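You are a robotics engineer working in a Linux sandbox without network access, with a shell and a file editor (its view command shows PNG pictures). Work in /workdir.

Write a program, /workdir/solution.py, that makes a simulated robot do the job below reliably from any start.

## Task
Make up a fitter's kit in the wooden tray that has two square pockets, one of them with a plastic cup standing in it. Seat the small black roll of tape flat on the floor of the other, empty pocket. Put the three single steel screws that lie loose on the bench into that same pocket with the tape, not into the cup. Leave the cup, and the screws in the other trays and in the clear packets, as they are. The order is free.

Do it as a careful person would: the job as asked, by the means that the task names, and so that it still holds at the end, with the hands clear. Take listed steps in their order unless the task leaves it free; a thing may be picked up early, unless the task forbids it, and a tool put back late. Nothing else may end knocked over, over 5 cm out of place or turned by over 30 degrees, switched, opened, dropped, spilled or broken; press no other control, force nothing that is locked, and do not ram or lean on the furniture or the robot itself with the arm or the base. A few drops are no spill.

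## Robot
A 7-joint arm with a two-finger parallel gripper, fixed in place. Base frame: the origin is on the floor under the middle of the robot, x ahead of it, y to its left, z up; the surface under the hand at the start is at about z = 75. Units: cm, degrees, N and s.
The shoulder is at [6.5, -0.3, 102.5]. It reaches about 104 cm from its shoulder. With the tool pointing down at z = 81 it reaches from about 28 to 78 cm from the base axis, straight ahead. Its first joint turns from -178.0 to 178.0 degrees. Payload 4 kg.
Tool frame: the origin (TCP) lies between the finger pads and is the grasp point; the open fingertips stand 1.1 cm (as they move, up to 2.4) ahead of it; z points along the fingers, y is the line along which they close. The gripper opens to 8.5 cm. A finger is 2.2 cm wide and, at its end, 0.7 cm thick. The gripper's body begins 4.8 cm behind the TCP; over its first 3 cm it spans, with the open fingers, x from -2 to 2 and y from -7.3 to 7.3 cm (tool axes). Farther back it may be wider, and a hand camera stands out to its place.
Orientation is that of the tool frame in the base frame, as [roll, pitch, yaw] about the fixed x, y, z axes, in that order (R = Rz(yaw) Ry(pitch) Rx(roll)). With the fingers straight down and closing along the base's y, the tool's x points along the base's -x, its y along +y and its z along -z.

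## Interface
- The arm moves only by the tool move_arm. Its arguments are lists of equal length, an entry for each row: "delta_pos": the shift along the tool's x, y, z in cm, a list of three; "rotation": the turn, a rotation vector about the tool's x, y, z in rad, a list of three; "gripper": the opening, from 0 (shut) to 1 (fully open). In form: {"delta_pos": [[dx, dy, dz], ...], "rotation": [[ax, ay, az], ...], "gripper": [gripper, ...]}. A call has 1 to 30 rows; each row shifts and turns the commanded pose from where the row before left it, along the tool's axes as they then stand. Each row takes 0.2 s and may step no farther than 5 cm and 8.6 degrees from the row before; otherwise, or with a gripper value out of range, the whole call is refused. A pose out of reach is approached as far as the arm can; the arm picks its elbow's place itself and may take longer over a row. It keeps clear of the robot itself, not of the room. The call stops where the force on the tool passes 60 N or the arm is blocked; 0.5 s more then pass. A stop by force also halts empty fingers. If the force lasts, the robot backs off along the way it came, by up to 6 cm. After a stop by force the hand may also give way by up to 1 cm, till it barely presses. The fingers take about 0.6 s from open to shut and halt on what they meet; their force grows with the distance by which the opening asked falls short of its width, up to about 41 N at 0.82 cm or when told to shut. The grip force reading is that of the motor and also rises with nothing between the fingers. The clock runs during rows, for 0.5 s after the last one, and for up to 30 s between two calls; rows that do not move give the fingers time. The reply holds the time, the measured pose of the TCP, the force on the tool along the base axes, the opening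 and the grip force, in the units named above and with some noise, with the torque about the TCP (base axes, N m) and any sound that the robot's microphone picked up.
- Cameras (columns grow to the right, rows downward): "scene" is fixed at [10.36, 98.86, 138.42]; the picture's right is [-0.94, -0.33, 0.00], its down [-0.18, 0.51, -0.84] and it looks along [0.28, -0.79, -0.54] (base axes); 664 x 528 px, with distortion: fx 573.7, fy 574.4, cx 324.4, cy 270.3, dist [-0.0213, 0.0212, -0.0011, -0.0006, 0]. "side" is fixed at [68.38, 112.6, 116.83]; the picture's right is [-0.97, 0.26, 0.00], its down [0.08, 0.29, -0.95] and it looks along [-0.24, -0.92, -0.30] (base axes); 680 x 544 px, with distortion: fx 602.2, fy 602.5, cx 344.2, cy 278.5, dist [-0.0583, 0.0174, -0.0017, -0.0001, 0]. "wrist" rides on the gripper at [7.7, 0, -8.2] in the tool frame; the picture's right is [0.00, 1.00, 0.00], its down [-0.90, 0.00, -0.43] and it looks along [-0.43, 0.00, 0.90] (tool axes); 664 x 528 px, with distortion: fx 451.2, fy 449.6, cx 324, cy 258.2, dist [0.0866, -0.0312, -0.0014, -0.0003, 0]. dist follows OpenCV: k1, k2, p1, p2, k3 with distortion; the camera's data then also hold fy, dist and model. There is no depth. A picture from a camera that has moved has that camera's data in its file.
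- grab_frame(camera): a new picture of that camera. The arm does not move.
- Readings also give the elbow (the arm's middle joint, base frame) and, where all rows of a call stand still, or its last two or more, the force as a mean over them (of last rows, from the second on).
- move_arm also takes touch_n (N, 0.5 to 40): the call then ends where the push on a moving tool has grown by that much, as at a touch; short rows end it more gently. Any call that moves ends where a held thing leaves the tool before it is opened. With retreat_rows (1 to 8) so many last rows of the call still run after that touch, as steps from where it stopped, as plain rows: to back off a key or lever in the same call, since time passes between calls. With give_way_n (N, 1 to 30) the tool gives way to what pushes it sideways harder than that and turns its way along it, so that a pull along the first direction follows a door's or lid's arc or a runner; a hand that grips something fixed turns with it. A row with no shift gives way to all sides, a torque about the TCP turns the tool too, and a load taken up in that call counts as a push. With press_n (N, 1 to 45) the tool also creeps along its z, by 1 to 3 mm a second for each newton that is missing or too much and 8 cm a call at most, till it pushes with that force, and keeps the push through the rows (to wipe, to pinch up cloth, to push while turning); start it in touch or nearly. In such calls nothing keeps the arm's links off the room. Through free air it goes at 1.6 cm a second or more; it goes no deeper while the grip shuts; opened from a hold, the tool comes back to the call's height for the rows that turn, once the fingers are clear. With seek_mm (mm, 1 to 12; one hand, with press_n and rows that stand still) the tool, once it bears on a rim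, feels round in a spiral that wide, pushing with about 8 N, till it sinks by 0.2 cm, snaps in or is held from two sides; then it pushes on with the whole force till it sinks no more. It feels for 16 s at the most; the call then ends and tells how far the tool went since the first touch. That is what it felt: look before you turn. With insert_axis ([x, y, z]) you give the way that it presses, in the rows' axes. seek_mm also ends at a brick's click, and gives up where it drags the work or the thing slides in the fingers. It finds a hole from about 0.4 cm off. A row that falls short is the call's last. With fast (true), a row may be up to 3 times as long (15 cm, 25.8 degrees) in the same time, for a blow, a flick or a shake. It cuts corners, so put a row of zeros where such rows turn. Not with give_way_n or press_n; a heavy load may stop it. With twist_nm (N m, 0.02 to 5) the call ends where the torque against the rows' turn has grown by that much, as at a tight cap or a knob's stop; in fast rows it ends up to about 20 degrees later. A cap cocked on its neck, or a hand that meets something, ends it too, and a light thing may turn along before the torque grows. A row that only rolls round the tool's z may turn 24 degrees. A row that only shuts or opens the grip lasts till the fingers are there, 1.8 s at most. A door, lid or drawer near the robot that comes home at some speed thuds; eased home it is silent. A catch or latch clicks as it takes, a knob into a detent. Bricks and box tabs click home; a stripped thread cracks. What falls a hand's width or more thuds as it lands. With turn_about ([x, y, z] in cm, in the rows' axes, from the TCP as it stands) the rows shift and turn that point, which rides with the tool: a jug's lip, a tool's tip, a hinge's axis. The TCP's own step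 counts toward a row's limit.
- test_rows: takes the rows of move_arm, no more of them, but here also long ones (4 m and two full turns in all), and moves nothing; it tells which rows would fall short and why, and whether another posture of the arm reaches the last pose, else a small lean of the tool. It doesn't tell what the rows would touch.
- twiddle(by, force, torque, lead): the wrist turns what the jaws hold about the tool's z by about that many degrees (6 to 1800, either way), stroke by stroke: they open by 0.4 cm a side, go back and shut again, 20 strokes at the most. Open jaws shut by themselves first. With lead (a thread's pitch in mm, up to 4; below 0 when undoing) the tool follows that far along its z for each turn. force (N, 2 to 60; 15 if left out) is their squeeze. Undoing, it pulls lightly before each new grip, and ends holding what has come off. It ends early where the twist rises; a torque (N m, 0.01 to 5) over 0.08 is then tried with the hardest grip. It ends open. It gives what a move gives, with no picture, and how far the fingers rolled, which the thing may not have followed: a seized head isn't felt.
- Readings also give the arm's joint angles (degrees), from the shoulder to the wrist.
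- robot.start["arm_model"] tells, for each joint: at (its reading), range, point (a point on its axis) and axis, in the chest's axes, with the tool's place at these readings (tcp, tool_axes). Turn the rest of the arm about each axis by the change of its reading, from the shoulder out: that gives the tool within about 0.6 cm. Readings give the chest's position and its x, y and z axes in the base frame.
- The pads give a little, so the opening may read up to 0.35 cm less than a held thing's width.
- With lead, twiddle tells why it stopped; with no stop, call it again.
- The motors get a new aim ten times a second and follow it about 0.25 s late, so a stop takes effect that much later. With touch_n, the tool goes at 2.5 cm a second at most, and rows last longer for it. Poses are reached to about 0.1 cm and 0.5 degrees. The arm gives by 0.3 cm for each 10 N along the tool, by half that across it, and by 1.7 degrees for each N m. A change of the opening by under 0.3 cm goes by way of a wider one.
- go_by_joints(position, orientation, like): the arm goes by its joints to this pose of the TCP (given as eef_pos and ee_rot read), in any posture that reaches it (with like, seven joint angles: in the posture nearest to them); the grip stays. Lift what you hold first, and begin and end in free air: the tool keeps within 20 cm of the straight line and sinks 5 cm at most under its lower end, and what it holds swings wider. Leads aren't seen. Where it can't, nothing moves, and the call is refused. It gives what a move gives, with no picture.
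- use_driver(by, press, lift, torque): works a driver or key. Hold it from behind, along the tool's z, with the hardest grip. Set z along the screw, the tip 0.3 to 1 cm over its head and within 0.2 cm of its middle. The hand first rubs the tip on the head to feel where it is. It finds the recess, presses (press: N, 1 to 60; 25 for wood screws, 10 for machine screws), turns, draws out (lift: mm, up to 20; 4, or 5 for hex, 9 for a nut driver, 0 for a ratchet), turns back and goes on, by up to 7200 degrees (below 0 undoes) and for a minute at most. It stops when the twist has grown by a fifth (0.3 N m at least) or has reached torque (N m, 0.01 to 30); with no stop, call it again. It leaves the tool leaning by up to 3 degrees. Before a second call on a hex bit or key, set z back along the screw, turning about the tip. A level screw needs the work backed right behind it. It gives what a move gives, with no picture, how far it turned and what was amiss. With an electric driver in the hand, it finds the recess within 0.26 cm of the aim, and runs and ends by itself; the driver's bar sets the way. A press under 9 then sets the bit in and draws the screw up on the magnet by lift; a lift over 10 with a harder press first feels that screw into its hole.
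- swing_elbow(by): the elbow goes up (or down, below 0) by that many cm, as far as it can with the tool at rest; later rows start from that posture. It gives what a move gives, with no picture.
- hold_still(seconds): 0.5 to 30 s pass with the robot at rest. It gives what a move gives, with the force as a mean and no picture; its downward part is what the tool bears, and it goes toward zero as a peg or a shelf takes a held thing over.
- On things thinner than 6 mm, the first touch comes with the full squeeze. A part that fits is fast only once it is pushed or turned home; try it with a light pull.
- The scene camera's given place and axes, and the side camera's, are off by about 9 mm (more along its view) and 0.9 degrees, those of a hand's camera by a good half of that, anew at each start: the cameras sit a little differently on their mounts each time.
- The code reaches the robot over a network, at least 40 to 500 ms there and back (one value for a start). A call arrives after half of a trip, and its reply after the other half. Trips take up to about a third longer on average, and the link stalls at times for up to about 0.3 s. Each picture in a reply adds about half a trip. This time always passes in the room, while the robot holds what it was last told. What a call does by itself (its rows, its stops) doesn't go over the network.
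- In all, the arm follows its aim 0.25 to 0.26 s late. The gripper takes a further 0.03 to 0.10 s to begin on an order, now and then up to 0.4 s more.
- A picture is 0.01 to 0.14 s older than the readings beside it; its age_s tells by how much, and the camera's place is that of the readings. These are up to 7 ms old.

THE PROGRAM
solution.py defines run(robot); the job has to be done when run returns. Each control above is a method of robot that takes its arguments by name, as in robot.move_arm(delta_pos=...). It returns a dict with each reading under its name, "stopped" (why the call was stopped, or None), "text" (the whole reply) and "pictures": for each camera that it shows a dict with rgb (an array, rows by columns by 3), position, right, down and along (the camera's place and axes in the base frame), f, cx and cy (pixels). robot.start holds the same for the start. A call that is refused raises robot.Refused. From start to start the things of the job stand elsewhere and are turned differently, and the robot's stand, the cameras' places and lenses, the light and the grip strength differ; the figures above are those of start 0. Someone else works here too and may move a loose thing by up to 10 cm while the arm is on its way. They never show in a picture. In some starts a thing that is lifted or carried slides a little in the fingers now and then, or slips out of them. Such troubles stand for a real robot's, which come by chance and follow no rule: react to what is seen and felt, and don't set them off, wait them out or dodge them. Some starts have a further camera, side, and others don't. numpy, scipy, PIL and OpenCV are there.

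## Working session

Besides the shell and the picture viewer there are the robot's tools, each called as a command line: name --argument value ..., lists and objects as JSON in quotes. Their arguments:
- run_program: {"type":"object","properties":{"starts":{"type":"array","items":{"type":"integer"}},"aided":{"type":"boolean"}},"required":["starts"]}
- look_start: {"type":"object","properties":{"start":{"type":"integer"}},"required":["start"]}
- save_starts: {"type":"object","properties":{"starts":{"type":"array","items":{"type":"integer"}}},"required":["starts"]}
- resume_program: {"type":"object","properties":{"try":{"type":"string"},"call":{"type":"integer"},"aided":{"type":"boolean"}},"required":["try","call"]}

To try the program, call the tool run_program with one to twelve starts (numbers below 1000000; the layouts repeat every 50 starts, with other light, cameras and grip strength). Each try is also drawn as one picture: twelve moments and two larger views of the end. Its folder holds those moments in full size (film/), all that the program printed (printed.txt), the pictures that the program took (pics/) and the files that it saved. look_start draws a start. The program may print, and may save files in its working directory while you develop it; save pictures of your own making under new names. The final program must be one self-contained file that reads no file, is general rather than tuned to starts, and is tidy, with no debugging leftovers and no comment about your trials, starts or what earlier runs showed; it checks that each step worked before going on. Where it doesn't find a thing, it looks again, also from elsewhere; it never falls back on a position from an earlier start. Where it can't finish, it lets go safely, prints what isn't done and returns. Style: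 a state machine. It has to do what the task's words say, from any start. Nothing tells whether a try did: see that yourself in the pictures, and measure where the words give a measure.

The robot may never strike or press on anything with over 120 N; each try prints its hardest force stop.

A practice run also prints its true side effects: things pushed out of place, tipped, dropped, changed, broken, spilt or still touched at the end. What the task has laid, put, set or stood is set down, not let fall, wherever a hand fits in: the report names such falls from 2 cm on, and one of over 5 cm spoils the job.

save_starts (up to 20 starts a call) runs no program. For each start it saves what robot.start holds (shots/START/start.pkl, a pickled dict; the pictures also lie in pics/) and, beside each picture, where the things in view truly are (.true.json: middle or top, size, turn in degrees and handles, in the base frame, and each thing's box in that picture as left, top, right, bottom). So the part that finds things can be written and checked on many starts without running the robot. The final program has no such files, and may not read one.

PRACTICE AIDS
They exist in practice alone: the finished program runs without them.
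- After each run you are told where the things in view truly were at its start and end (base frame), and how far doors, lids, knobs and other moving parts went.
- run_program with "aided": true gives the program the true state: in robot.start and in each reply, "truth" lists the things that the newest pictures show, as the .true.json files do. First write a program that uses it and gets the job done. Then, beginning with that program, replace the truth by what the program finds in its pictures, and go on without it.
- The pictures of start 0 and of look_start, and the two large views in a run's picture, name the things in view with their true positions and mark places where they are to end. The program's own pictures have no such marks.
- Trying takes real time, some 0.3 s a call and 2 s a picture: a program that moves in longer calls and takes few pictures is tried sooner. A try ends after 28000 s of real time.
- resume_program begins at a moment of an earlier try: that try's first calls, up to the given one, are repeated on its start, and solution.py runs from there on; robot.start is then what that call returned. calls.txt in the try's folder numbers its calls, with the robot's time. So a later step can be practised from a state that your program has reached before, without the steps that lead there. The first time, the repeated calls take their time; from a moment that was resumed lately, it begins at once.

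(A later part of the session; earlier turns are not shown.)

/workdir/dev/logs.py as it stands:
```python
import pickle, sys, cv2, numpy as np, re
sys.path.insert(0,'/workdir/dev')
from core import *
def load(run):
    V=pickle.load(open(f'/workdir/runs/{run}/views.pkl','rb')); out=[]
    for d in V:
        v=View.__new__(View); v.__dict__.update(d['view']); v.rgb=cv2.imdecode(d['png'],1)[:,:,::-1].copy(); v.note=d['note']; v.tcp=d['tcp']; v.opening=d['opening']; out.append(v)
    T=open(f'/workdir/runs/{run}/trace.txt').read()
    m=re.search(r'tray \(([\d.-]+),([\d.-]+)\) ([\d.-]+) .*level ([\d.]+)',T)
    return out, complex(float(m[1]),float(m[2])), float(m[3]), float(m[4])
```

View /workdir/tmp/b.png

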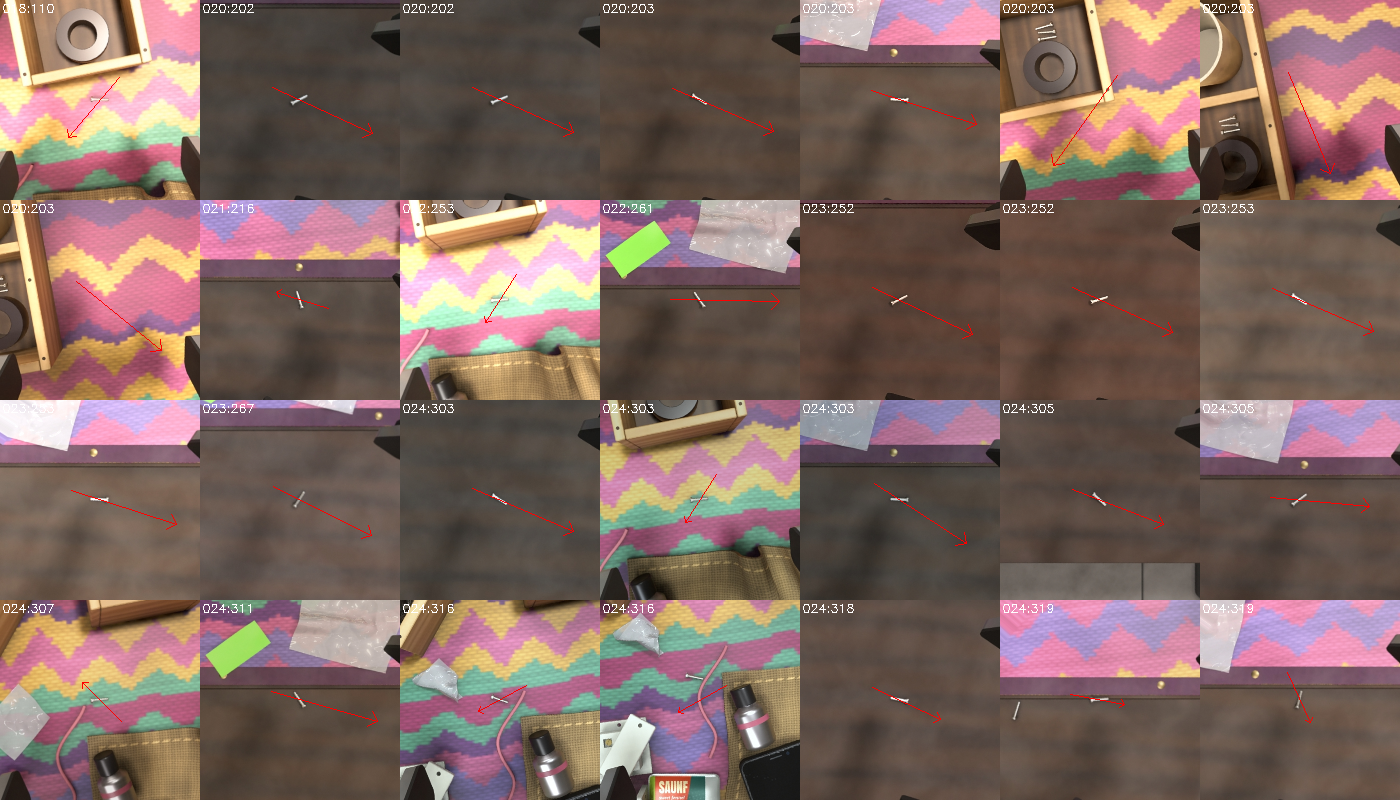

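```bash
cd /workdir && wc -l dev/core.py && cat tmp/t2.py && cat dev/build.sh && cat dev/wrap.py
```

```text
903 dev/core.py
import sys,re,glob,os; sys.path.insert(0,'/workdir/dev')
from logs import *
tiles=[]
for r in sorted(glob.glob('/workdir/runs/0*')):
    run=os.path.basename(r)
    if int(run[:3])<22 and run not in ('021_start216','020_start202','020_start203','018_start110') or not os.path.exists(r+'/views.pkl'): continue
    T=open(r+'/trace.txt').read()
    B=re.findall(r'^[A-Z_]+ misses.*?(?=\n[A-Z]|\Z)',T,re.S|re.M)
    views=None
    for b,nx in zip(B,B[1:]):
        if not b.startswith('INSPECT') or not nx.startswith('DRAG') or 'drags 0' not in b: continue
        m=re.search(r'target \(([\d.-]+),([\d.-]+)\) (\S+) s([\d.]+) (\*?)',b); v=re.search(r'view (\d+)',b)
        if views is None: views,_,_,level=load(run)
        c=complex(float(m[1]),float(m[2])); V=views[int(v[1])]; way=bearing(c)
        length, widest = np.clip(radius(c) - 68.5, 2.5, 8), 45 if radius(c) > 67 else 180
        H=np.array([h for h in way+np.arange(-widest,widest+1,15) if least_tilt(c+3*turn(h),level+HOVER_HEIGHT,h) is not None])
        if not len(H): continue
        h=H[np.argmin(rate_lanes(V,level,c,H,length)+0.03*np.abs(radius(c-length*turn(H))-55))]
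        P=Plan(V,level+0.1,10,around(c,10)); im=P.rgb.copy()
        q=[(p-P.places[0,0])*10 for p in (c+3*turn(h),c-length*turn(h))]
        cv2.arrowedLine(im,*[(int(a.imag),int(a.real)) for a in q],(255,0,0),1)
        im=np.ascontiguousarray(im[:200,:200][::-1,::-1]); cv2.putText(im,run.replace('_start',':'),(2,12),0,0.4,(255,255,255),1)
        tiles.append(im)
print(len(tiles))
while len(tiles)%7: tiles.append(tiles[0]*0)
cv2.imwrite('tmp/b.png',np.vstack([np.hstack(tiles[i:i+7]) for i in range(0,len(tiles),7)])[:,:,::-1])
#!/bin/bash
# usage: build.sh [fault dict]
cd /workdir; cat dev/core.py dev/wrap.py > solution.py
[ -n "$1" ] && sed -i "s/^FAULT = {}/FAULT = $1/" solution.py
python3 -m py_compile solution.py && echo built; rm -rf __pycache__


# ---- practice wrapper (not part of the final program)
import pickle as _pickle, time as _time, traceback as _tb
_T, _V, _S = [], [], []
FAULT = {}
def _f(p): return '(%.2f,%.2f)' % (p.real, p.imag)
def _install(robot):
    rng = np.random.default_rng(int(robot.start['pictures']['wrist']['rgb'].sum()))
    send0, look0 = Hand.send, Hand.look
    left = dict(FAULT)
    def send(self, poses, step, rests=0, **o):
        kind = 'tape' if self.load is TAPE_GRIP else 'screw' if self.load else None
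        try:
            late = kind == 'screw' and left.get('late') and step == 3.5 and len(poses) >= 3 and rng.random() < 0.7
            if late or kind and left.get(kind, 0) > 0 and step in (3.5, 3) and len(poses) >= 1 and rng.random() < 0.45:
                left['late' if late else kind] -= 1
                k = len(poses) - 1 - rng.integers(3) if late else rng.integers(len(poses)); a = self.tcp if k == 0 else poses[k - 1][0]
                u = rng.random(); mid = a + (poses[k][0] - a) * u
                R0 = self.rotation if k == 0 else poses[k - 1][1]
                Rm = R0 * Rotation.from_rotvec((R0.inv() * poses[k][1]).as_rotvec() * u)
                send0(self, list(poses[:k]) + [(mid, Rm)], step)
                load, asked = self.load, self.asked; self.load = None; self.asked = load.release + 0.3
                send0(self, [(self.tcp, self.rotation)], 1, rests=1); self.asked = asked; self.load = load
                _S.append('FAULT@' + _f(place_of(self.tip)))
                send0(self, [(self.tcp, self.rotation)], 1, rests=3)
            return send0(self, poses, step, rests, **o)
        finally:
            r = self.last
            _T.append('   t%.0f tip %s err %.2f F %s open %.2f/%.0fN j %s %s %s' % (r['t'], self.tip.round(2), np.linalg.norm(self.tcp - poses[-1][0]), r['contact_force'], self.opening, r['finger_force'], np.round(r['joint angles']).astype(int), o or '', (self.stopped or '')[:50] + (' OUT-OF-REACH' if 'out of reach' in r.get('text', '') else '')))
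    read0 = Hand.read
    def read(self, reply): self.last = reply; read0(self, reply)
    def look(self):
        r = []
        grab = robot.grab_frame
        v = look0(self)
        _V.append(dict(note=_S[-1] if _S else '', png=cv2.imencode('.jpg', v.rgb[:, :, ::-1], [cv2.IMWRITE_JPEG_QUALITY, 97, cv2.IMWRITE_JPEG_SAMPLING_FACTOR, cv2.IMWRITE_JPEG_SAMPLING_FACTOR_444])[1], view={k: x for k, x in v.__dict__.items() if k != 'rgb'}, tcp=self.tcp, opening=self.opening))
        _T.append('   view %d' % (len(_V) - 1))
        return v
    Hand.send, Hand.look, Hand.read = send, look, read
    for name in 'survey search choose inspect grip_tape pinch_screw drag_screw carry aim set_down check_pocket after_drop after_hindrance finish'.split():
        def make(name, f):
            def g(self):
                _S.append(name); _T.append('%s misses %d drags %d balks %d searches %d in %d' % (name.upper(), self.misses, self.drags, self.balks, self.searches, self.screws_in_pocket)); t = _time.process_time()
                try: return f(self)
                finally:
                    if name == 'carry' and left.get('tray') and rng.random() < 0.6:
                        left['tray'] -= 1; d = rng.uniform(3, 9) * turn(rng.uniform(0, 360)); self.tray = self.tray._replace(place=self.tray.place + d, heading=self.tray.heading + rng.uniform(-20, 20)); _S.append('TRAY' + _f(d))
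                    if name in ('survey', 'search', 'check_pocket'): _T.append('  sightings ' + ' '.join('%s %.2f%s' % (_f(s.place), s.score, '*' * s.fresh) for s in self.sightings) + ' cpu %.1f' % (_time.process_time() - t))
                    if name in ('survey', 'aim', 'check_pocket') and self.tray: _T.append('  tray %s %.1f s%.2f c%.2f level %.2f offset %.2f mount %s' % (_f(self.tray.place), *self.tray[1:], self.level, self.tape_offset, self.hand.mount.round(3) if name == 'survey' else ''))
                    if name in ('inspect', 'choose') and self.target: _T.append('  target %s %.0f s%.2f %s' % (_f(self.target.place), self.target.heading, self.target.score, '*' * self.target.fresh))
            return g
        setattr(Job, name, make(name, getattr(Job, name)))
_run = run
def run(robot):
    _install(robot)
    try: _run(robot)
    except Exception: _T.append(_tb.format_exc()); raise
    finally:
        open('trace.txt', 'w').write('\n'.join(_T)); _pickle.dump(_V, open('views.pkl', 'wb'))
        short = dict(survey='V', search='SEARCH', choose='|', inspect='i', grip_tape='T', pinch_screw='p', drag_screw='d', carry='c', aim='a', set_down='s', check_pocket='k', after_drop='DROP', after_hindrance='HINDER', finish='.')
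        print(' '.join(short.get(s, s) for s in _S))
```

```bash
cd /workdir && sed -n 1,470p dev/core.py
```

```text
"""Make up a fitter's kit: the roll of tape and the three loose screws go into the tray's empty pocket.

The job is a state machine (class Job): each state is a method that returns the next one.
Units are cm, degrees and N. A place on the bench is a complex number, x + iy in the base frame.
Heights are counted from the level, the top of the mat that covers most of the bench.
"""
from collections import namedtuple

import cv2
import numpy as np
from scipy.ndimage import map_coordinates, maximum_filter
from scipy.optimize import least_squares, minimize
from scipy.signal import fftconvolve
from scipy.spatial.transform import Rotation, Slerp

# The robot.
BASE_AXIS = 6 + 0j
SHOULDER_HEIGHT = 102.5
WRIST_TO_TCP = 30.95
SHORTEST_STRETCH, LONGEST_STRETCH = 27.0, 71.4
NEAREST_RADIUS = 26.0
FULL_OPENING = 8.5
FINGER_HALF_WIDTH = 1.1
UP = np.array([0.0, 0.0, 1.0])

# The things.
ROUGH_LEVEL = 75.2
SCREW_COUNT = 3
TAPE_RADIUS, HOLE_RADIUS, TAPE_HEIGHT = 2.4, 1.33, 1.8
POCKET_HALF, WALL, TRAY_BACK = 4.33, 0.78, 13.0
FLOOR_HEIGHT, RIM_HEIGHT = 0.5, 5.5
CUP_RADIUS, CUP_HEIGHT = 3.1, 8.0

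# Heights of the fingertips.
HOVER_HEIGHT, CARRY_HEIGHT, AIM_HEIGHT, LOOK_HEIGHT = 6.5, 7.6, 10.3, 11.8

# Openings: to go round a thing, to hold it, the least while it is held, the range of a sound grip, and to let it go.
Grip = namedtuple('Grip', 'round hold least sound most release')
TAPE_GRIP = Grip(6.8, 3.8, 4.3, 4.5, 5.2, 5.3)
SCREW_GRIP = Grip(2.9, 1.6, 1.68, 1.755, 2.1, 2.3)

# Stations for the hand's camera: radius, bearing, height, tilt and spin of the tool.
OVERVIEW = [(66, 62, 33, 30, 0), (42, 62, 37, 25, 0), (48, 36, 37, 25, 0), (66, 10, 35, 36, 0)]
SLANTED = [(72, 10, 21, 25, -60), (66, 14, 21, 45, 0), (58, 32, 24, 20, 45)]
FARTHER = [(60, 50, 26, 28, 0), (76, 72, 26, 35, 0), (55, 88, 33, 25, 0), (36, 52, 24, 10, 0),
           (42, 5, 37, 25, 0), (70, 36, 33, 36, 0), (60, -25, 35, 33, 0)]

Tray = namedtuple('Tray', 'place heading score cup')
Sighting = namedtuple('Sighting', 'place heading score fresh', defaults=[False])


# ---------------------------------------------------------------- geometry

def turn(degrees):
    return np.exp(1j * np.radians(degrees))


def wrap(degrees, span=360):
    return (degrees + span / 2) % span - span / 2


def point(place, z):
    return np.stack([np.real(place), np.imag(place), np.broadcast_to(z, np.shape(place))], -1)


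def place_of(p):
    return p[..., 0] + 1j * p[..., 1]


def radius(place):
    return abs(place - BASE_AXIS)


def bearing(place):
    return np.angle(place - BASE_AXIS, deg=True)


def polar(distance, degrees):
    return BASE_AXIS + distance * turn(degrees)


def tip_ahead(opening):
    """How far the fingertips stand ahead of the TCP; they swing on an arc as they shut."""
    return np.sqrt(5.75 ** 2 - (opening / 2 - 0.55) ** 2) - 3.3


def lean(heading, tilt, spin=0):
    """Fingers down and tilted toward the heading; with no spin they shut across that heading."""
    upright = Rotation.from_euler('xyz', [180, 0, heading + spin], degrees=True)
    return Rotation.from_rotvec(np.radians(tilt) * point(turn(heading - 90), 0)) * upright


def tip_pose(place, z, rotation, opening):
    """The pose of the TCP that puts the middle of the fingertips at this place and height."""
    return point(place, z) - tip_ahead(opening) * rotation.apply(UP), rotation


def stretch(pose):
    """The distance from the shoulder to the wrist."""
    wrist = pose[0] - WRIST_TO_TCP * pose[1].apply(UP)
    return np.hypot(radius(place_of(wrist)) - 0.5, wrist[2] - SHOULDER_HEIGHT)


def least_tilt(place, z, heading, at_least=0):
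    """The smallest tilt toward the heading with which the fingertips get there, or None."""
    for tilt in range(at_least, 48):
        if SHORTEST_STRETCH <= stretch(tip_pose(place, z, lean(heading, tilt), 1.8)) <= LONGEST_STRETCH:
            return tilt
    return None


# ---------------------------------------------------------------- pictures

class View:
    """A picture of the hand's camera. The mount is that camera's error: a shift and a rotation vector."""

    def __init__(self, picture, tcp, rotation, opening, mount):
        self.rgb, self.mount = picture['rgb'], mount
        self.lens = np.array([[picture['f'], 0, picture['cx']],
                              [0, picture.get('fy', picture['f']), picture['cy']], [0, 0, 1.0]])
        self.distortion = np.array(picture.get('dist', np.zeros(5)), float)
        self.origin = np.array(picture['position'], float)
        self.axes = Rotation.from_matrix(np.array([picture[k] for k in ('right', 'down', 'along')]).T).as_matrix()
        end, inner = tip_ahead(opening) + 0.1, opening / 2 - 0.1
        pad = [(1.25, inner + y, z) for y, z in ((0, end), (0.95, end), (2, end - 2.6), (2.3, -4.8), (0, -4.8))]
        links = [(2, inner + y, z) for y in (0.3, 4.6) for z in (end - 4.6, -4.8)]
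        self.fingers = [tcp + rotation.apply([(k * x, side * y, z) for x, y, z in part for k in (-1, 1)])
                        for part in (pad, links) for side in (-1, 1)]

    def camera(self):
        return (self.origin + self.axes @ self.mount[:3],
                self.axes @ Rotation.from_rotvec(self.mount[3:]).as_matrix())

    def rays(self, pixels):
        xy = cv2.undistortPoints(np.array(pixels, float).reshape(-1, 1, 2), self.lens, self.distortion)[:, 0]
        return np.c_[xy, np.ones(len(xy))]

    def land(self, rays, z):
        """Where these rays of the camera meet the level plane z."""
        origin, axes = self.camera()
        rays = rays @ axes.T
        return place_of(origin + rays * (z - origin[2]) / np.minimum(rays[:, 2:], -0.5))

    def project(self, points):
        origin, axes = self.camera()
        local = (points - origin) @ axes
        x, y = (local[..., k] / np.maximum(local[..., 2], 0.1) for k in (0, 1))
        r2 = np.minimum(x * x + y * y, 1.5)
        k1, k2, p1, p2, k3 = self.distortion
        gain = 1 + r2 * (k1 + r2 * (k2 + r2 * k3))
        u = x * gain + 2 * p1 * x * y + p2 * (r2 + 2 * x * x)
        v = y * gain + 2 * p2 * x * y + p1 * (r2 + 2 * y * y)
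        return np.stack([u, v], -1) * self.lens.diagonal()[:2] + self.lens[:2, 2]

    def unhidden(self):
        """The pixels that the fingers don't cover."""
        mask = np.ones(self.rgb.shape[:2], np.uint8)
        for part in self.fingers:
            cv2.fillConvexPoly(mask, cv2.convexHull(self.project(part).astype(np.int32)), 0)
        return mask

    def bounds(self, z):
        rows, columns = self.rgb.shape[:2]
        corners = self.land(self.rays([(0, 0), (columns, 0), (0, rows), (columns, rows)]), z)
        return complex(corners.real.min(), corners.imag.min()), complex(corners.real.max(), corners.imag.max())


def around(place, half):
    return place - half * (1 + 1j), place + half * (1 + 1j)


class Plan:
    """A view laid flat on the level plane z, with so many pixels to the cm; in a tray's frame if one is given."""

    def __init__(self, view, z, scale, bounds=None, frame=None):
        low, high = bounds or view.bounds(z)
        self.scale = scale
        xs, ys = np.arange(low.real, high.real, 1 / scale), np.arange(low.imag, high.imag, 1 / scale)
        self.places = xs[:, None] + 1j * ys
        places = frame.place + self.places * turn(frame.heading) if frame else self.places
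        pixels = view.project(point(places, z)).astype(np.float32)
        self.rgb = cv2.remap(view.rgb, pixels, None, cv2.INTER_LINEAR, borderMode=cv2.BORDER_REPLICATE)
        self.seen = cv2.remap(view.unhidden(), pixels, None, cv2.INTER_NEAREST)

    def tones(self, blur):
        """Colours on a log scale, so that differences don't depend on the light."""
        return np.log(cv2.GaussianBlur(self.rgb.astype(np.float32), (0, 0), blur * self.scale) + 20)

    def ground(self):
        """The tones with all that is as thin as a screw left out."""
        return np.log(cv2.medianBlur(self.rgb, int(1.3 * self.scale) | 1) + np.float32(20))

    def edges(self, power, blur, faint):
        """Directions of the edges as complex numbers: signed with power 1, regardless of sign with power 2."""
        dx, dy = np.gradient(self.tones(blur), 1 / self.scale, axis=(0, 1))
        slope = (dx + 1j * dy) ** power
        return slope.mean(2) / (np.abs(slope).mean(2) + faint ** power) * self.seen

    def sample(self, field, places):
        index = (places - self.places[0, 0]) * self.scale
        return map_coordinates(field, [index.real, index.imag], order=1)

    def sweep(self, field, offsets, weights=1.0):
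        """For every place, the weighted mean of the field at these offsets from it."""
        half = int(np.abs(offsets).max() * self.scale) + 2
        kernel = np.zeros((2 * half + 1, 2 * half + 1), np.asarray(weights).dtype)
        index = np.rint(half * (1 + 1j) - offsets * self.scale)
        np.add.at(kernel, (index.real.astype(int), index.imag.astype(int)), weights / len(offsets))
        return fftconvolve(field, kernel, 'same').real

    def peaks(self, score, least, apart, most):
        found = np.nonzero((score >= maximum_filter(score, int(apart * self.scale) | 1)) & (score > least))
        return sorted(zip(*found), key=lambda at: -score[at])[:most]


def circle(size):
    return size * turn(np.arange(0, 360, 3.75))


def refine(score, place, heading, step):
    """The nearby place and heading with the best score, and that score."""
    start = np.array([place.real, place.imag, heading])
    options = dict(initial_simplex=np.vstack([start, start + np.diag([step, step, 3])]), xatol=0.01, fatol=1e-4)
    best = minimize(lambda x: -score(complex(x[0], x[1]), x[2]), start, method='Nelder-Mead', options=options)
    return complex(best.x[0], best.x[1]), best.x[2], -best.fun


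def calibrate(views, mount):
    """Set the mount so that a spot seen from several stations lands on one place.

    Returns the level on which those spots lie and how many of them agree.
    """
    sift, features, pairs = cv2.SIFT_create(2500, contrastThreshold=0.02), [], []
    mount[:] = 0
    for view in views:
        keys, looks = sift.detectAndCompute(cv2.cvtColor(view.rgb, cv2.COLOR_RGB2GRAY), view.unhidden())
        if len(keys) < 10:
            continue
        rays = view.rays([key.pt for key in keys])
        for other, other_rays, other_looks in features:
            matches = [a for a, b in cv2.BFMatcher().knnMatch(looks, other_looks, k=2) if a.distance < 0.8 * b.distance]
            mine, theirs = rays[[m.queryIdx for m in matches]], other_rays[[m.trainIdx for m in matches]]
            near = np.abs(view.land(mine, ROUGH_LEVEL) - other.land(theirs, ROUGH_LEVEL)) < 3
            pairs.append((view, mine[near], other, theirs[near]))
        features.append((view, rays, looks))
    if not pairs:
        return ROUGH_LEVEL, 0

    def gaps(x):
        mount[:], z = x[:6], ROUGH_LEVEL + x[6]
        return np.concatenate([a.land(a_rays, z) - b.land(b_rays, z) for a, a_rays, b, b_rays in pairs])

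    x, spread = np.zeros(7), np.array([0.5, 0.5, 0.5, 0.012, 0.012, 0.012, 0.5])
    for scale in (1, 0.5, 0.25, 0.12, 0.06, 0.04, 0.04):
        weights = scale / (scale ** 2 + np.abs(gaps(x)) ** 2)
        x = least_squares(lambda y: np.r_[(gaps(y) * weights).view(float), y / spread], x, x_scale=spread).x
    return ROUGH_LEVEL + x[6], np.sum(np.abs(gaps(x)) < 0.1)


def tray_outline():
    """Points on the edges of the tray's rim, from the empty pocket's middle, with normals toward the pale wood."""
    middle = POCKET_HALF + WALL / 2
    rails = [(-POCKET_HALF + side * middle * 1j, TRAY_BACK + side * middle * 1j) for side in (-1, 1)]
    rails += [(side * middle - POCKET_HALF * 1j, side * middle + POCKET_HALF * 1j) for side in (-1, 1)]
    offsets, normals = [], []
    for a, b in rails:
        line = np.linspace(a, b, int(abs(b - a) * 4))
        for outward in np.array([1j, -1j]) * (b - a) / abs(b - a):
            offsets.append(line + outward * WALL / 2)
            normals.append(np.full(len(line), -outward))
    return np.concatenate(offsets), np.concatenate(normals)


def fit_tray(view, level, place, heading):
    """Fit the rim near a rough pose, and rate the cup's rim in the pocket behind."""
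    offsets, normals = tray_outline()
    plan = Plan(view, level + RIM_HEIGHT, 12, around(place, 16))
    for blur in (0.25, 0.08):
        field = plan.edges(1, blur, 0.55)
        fit = lambda p, h: np.mean(plan.sample(field, p + offsets * turn(h)) / (normals * turn(h))).real
        place, heading, score = refine(fit, place, heading, 0.2)
    score /= max(0.5, plan.sample(plan.seen, place + offsets * turn(heading)).mean())
    behind = place + (POCKET_HALF + WALL + TRAY_BACK) / 2 * turn(heading)
    plan = Plan(view, level + CUP_HEIGHT, 10, around(behind, 5.5))
    cup = plan.sweep(plan.edges(2, 0.1, 0.3), circle(CUP_RADIUS), circle(1) ** -2).max()
    return Tray(place, wrap(heading), score, cup)


def list_trays(view, level, headings):
    """The best fits of the rim in a view, near any of these headings."""
    offsets, normals = tray_outline()
    plan = Plan(view, level + RIM_HEIGHT, 4)
    field = plan.edges(1, 0.2, 0.35)
    scores = np.array([plan.sweep(field, offsets * turn(h), 1 / (normals * turn(h))) for h in headings])
    return [fit_tray(view, level, plan.places[at], headings[scores.argmax(0)[at]])
            for at in plan.peaks(scores.max(0), 0.2, 3, 3)]


def find_tray(views, level):
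    """The empty pocket of the tray that has the cup in its other pocket, or None."""
    found = [tray for view in views for tray in list_trays(view, level, np.arange(0, 360, 4))
             if tray.score > 0.55 and tray.cup > 0.6]
    return max(found, key=lambda tray: tray.score + tray.cup, default=None)


def follow_tray(view, level, tray, turned_by=8):
    """The best fit of the rim at or near a known pose."""
    found = list_trays(view, level, tray.heading + np.arange(-turned_by, turned_by + 1, 4))
    found.append(fit_tray(view, level, tray.place, tray.heading))
    return max(found, key=lambda fit: fit.score - 0.01 * abs(fit.place - tray.place))


def find_tapes(view, z, bounds=None):
    """Rings with the tape's outer and inner edge whose top lies at z, the best first."""
    plan = Plan(view, z, 14, bounds)
    soft, sharp = plan.edges(2, 0.09, 0.11), plan.edges(2, 0.07, 0.45)
    rings, weights = [circle(TAPE_RADIUS), circle(HOLE_RADIUS)], circle(1) ** -2
    score = np.min([plan.sweep(soft, ring, weights) for ring in rings], 0)
    fit = lambda p, _: sum(np.mean(plan.sample(sharp, p + ring) * weights).real for ring in rings)
    return [Sighting(refine(fit, plan.places[at], 0, 0.1)[0], 0, score[at]) for at in plan.peaks(score, 0.3, 3, 3)]


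def steel_map(plan):
    """How much whiter or greyer than its ground each spot is, and how much it differs from it at all."""
    here, ground = plan.tones(0.035), plan.ground()
    whiter = here.min(2) - ground.min(2)
    greyer = np.ptp(ground, axis=2) - np.ptp(here, axis=2)
    unshaded = np.clip(2 - 2 * (ground.max(2) - here.max(2)), 0, 1)
    steel = np.maximum(np.maximum(whiter, 1.2 * greyer * unshaded), 0)
    return steel / (steel + 0.5), np.abs(here - ground).mean(2)


def change_map(plan, earlier):
    """How much each spot stands out from its ground with a colour that an earlier plan doesn't show close to it."""
    now, before = plan.tones(0.05), earlier.tones(0.05)
    ground = plan.ground()
    before += cv2.GaussianBlur(ground - earlier.ground(), (0, 0), plan.scale)
    change = np.linalg.norm(now - ground, axis=2) * earlier.seen
    for shift in [(a, b) for a in (-3, -1, 0, 1, 3) for b in (-3, -1, 0, 1, 3)]:
        change = np.minimum(change, np.linalg.norm(now - np.roll(before, shift, (0, 1)), axis=2))
    return change / (change + 0.15), change


def find_screws(view, z, bounds=None, earlier=None, lone=True):
    """Bars of a screw's size at the height z, the best first.

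    They are told by their steel colour or, given an earlier view from the same station, by being new.
    They must lie clear of other things or, if they need not be lone, be without any tint, which takes a close view.
    """
    bounds = bounds or view.bounds(z)
    plan = Plan(view, z, 14, bounds)
    signal, clutter = change_map(plan, Plan(earlier, z, 14, bounds)) if earlier else steel_map(plan)
    if not lone:
        signal *= np.clip(2.5 - 5 * np.ptp(plan.tones(0.035), axis=2), 0, 1)
    piece = (np.linspace(-0.27, 0.27, 7)[:, None] + np.array([-0.07j, 0, 0.07j])).ravel()
    thirds = np.array([-0.58, 0, 0.58])
    beside = np.r_[thirds + 0.6j, thirds - 0.6j, -1.4, 1.4]
    headings, scores = np.arange(0, 180, 12), []
    for heading in headings:
        mean = plan.sweep(signal, piece * turn(heading)).astype(np.float32)
        on, off = ([np.roll(mean, (-round(d.real), -round(d.imag)), (0, 1))
                    for d in offsets * turn(heading) * plan.scale] for offsets in (thirds, beside))
        scores.append((np.min(on, 0) + np.mean(on, 0)) / 2 - np.max(off, 0))
    score = np.max(scores, 0) - 3 * lone * plan.sweep(clutter, np.r_[circle(1.3), circle(1.6), circle(1.9)])
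    score *= cv2.erode(plan.seen, np.ones((15, 15), np.uint8))
    best = np.argmax(scores, 0)

    body = (thirds[:, None] + piece).ravel()
    halo = np.r_[body + 0.45j, body - 0.45j, np.tile(np.r_[piece / 2 - 1.12, piece / 2 + 1.12], 2)]
    signal, tone = cv2.GaussianBlur(signal, (0, 0), 0.8), plan.tones(0.1).mean(2)
    mean_of = lambda field, offsets, p, h: plan.sample(field, p + offsets * turn(h)).mean()
    found = []
    for at in plan.peaks(score, 0.02, 1.5, 12):
        place, heading, _ = refine(lambda p, h: mean_of(signal, body, p, h) - mean_of(signal, halo, p, h),
                                   plan.places[at], headings[best[at]], 0.1)
        left, right = (mean_of(tone, body + side, place, heading) for side in (0.7j, -0.7j))
        on_an_edge = 0.2 * abs(left - right) if lone and not earlier else 0
        found.append(Sighting(place, heading, score[at] - on_an_edge, bool(earlier)))
    return sorted(found, key=lambda screw: -screw.score)


def rate_lanes(view, level, place, headings, length):
    """For each heading, how much of a lane through the place, and of its two ends, doesn't look like open ground."""
    plan = Plan(view, level, 8, around(place, length + 6))
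    tones, distance = plan.tones(0.3), np.abs(plan.places - place)
    strange = np.where(plan.seen, np.abs(tones - np.median(tones[distance < 2], 0)).max(2) > 0.45, 0.3)
    thin = 8.0 * plan.seen * (np.abs(plan.tones(0.06) - plan.ground()).max(2) > 0.25) * (distance > 1.1)
    lane = (np.arange(-length - 2, 4, 0.2)[:, None] + 1j * np.arange(-2.4, 2.5, 0.2)).ravel()
    parts = [(strange + thin, lane), (strange + thin, lane[np.abs(lane + length) < 2.4]),
             (thin, lane[np.abs(lane - 2.4) < 1.5])]
    return [sum(plan.sample(field, place + part * turn(heading)).mean() for field, part in parts)
            for heading in headings]


def new_bar_map(plan, earlier):
    """For every place, how clearly a thin pale bar lies there that an earlier plan doesn't show."""
    disc = cv2.getStructuringElement(cv2.MORPH_ELLIPSE, (9, 9))
    now, before = (cv2.morphologyEx(each.tones(0.04).min(2), cv2.MORPH_TOPHAT, disc) for each in (plan, earlier))
    gain = np.clip(now - cv2.dilate(before, np.ones((5, 5), np.uint8)), 0, 0.3)
    bar = (np.linspace(-0.6, 0.6, 13)[:, None] + np.array([-0.04j, 0.04j])).ravel()
    return np.max([plan.sweep(gain, bar * turn(heading)) for heading in range(0, 180, 12)], 0)


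# ---------------------------------------------------------------- the hand

class Hindered(Exception):
    """A move through free air didn't get where it should."""


class Dropped(Exception):
    """The held thing has left the fingers."""


class Hand:
    def __init__(self, robot):
        self.robot, self.asked, self.load, self.mount = robot, FULL_OPENING, None, np.zeros(6)
        self.read(robot.start)

    def read(self, reply):
        self.tcp = np.array(reply['eef_pos'], float)
        self.rotation = Rotation.from_euler('xyz', reply['ee_rot'], degrees=True)
        self.opening, self.stopped = reply['opening'], reply.get('stopped')
        if self.load and self.opening < self.load.least:
            self.load = None
            raise Dropped

    @property
    def tip(self):
        return self.tcp + tip_ahead(self.opening) * self.rotation.apply(UP)

    def send(self, poses, step, rests=0, **options):
        """Go through these poses in straight lines, till the end or a stop."""
        shifts, turns, tcp, rotation = [], [], self.tcp, self.rotation
        for goal, facing in poses:
            twist = (rotation.inv() * facing).as_rotvec()
            rows = int(max(np.linalg.norm(goal - tcp) / step, np.degrees(np.linalg.norm(twist)) / 8)) + 1
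            for _ in range(rows):
                shifts.append(rotation.inv().apply((goal - tcp) / rows).tolist())
                turns.append((twist / rows).tolist())
                rotation = rotation * Rotation.from_rotvec(twist / rows)
            tcp = goal
        shifts, turns = shifts + [[0, 0, 0]] * rests, turns + [[0, 0, 0]] * rests
        for first in range(0, len(shifts), 30):
            part = slice(first, first + 30)
            self.read(self.robot.move_arm(delta_pos=shifts[part], rotation=turns[part],
                                          gripper=[self.asked / FULL_OPENING] * len(shifts[part]), **options))
            if self.stopped:
                break

    def move(self, *poses, step=4.0):
        """Go through free air and check the arrival."""
        for _ in range(3):
            self.send(poses, step)
            if np.linalg.norm(self.tcp - poses[-1][0]) < 0.8:
                return
            poses = poses[np.argmin([np.linalg.norm(self.tcp - pose[0]) for pose in poses]):]
            if self.stopped and 'left the tool' not in self.stopped:
                break
        raise Hindered

    def feel(self, pose, step):
        """Go gently toward the pose and stop at a touch."""
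        self.send([pose], step, touch_n=2.5)

    def rise(self, z):
        """Bring the fingertips up to z, drawing in as far as the reach asks."""
        if self.tip[2] < z - 0.3:
            tcp = self.tcp + (z - self.tip[2]) * UP
            while stretch((tcp, self.rotation)) > LONGEST_STRETCH and radius(place_of(tcp)) > 40:
                tcp -= point(0.5 * turn(bearing(place_of(tcp))), 0)
```

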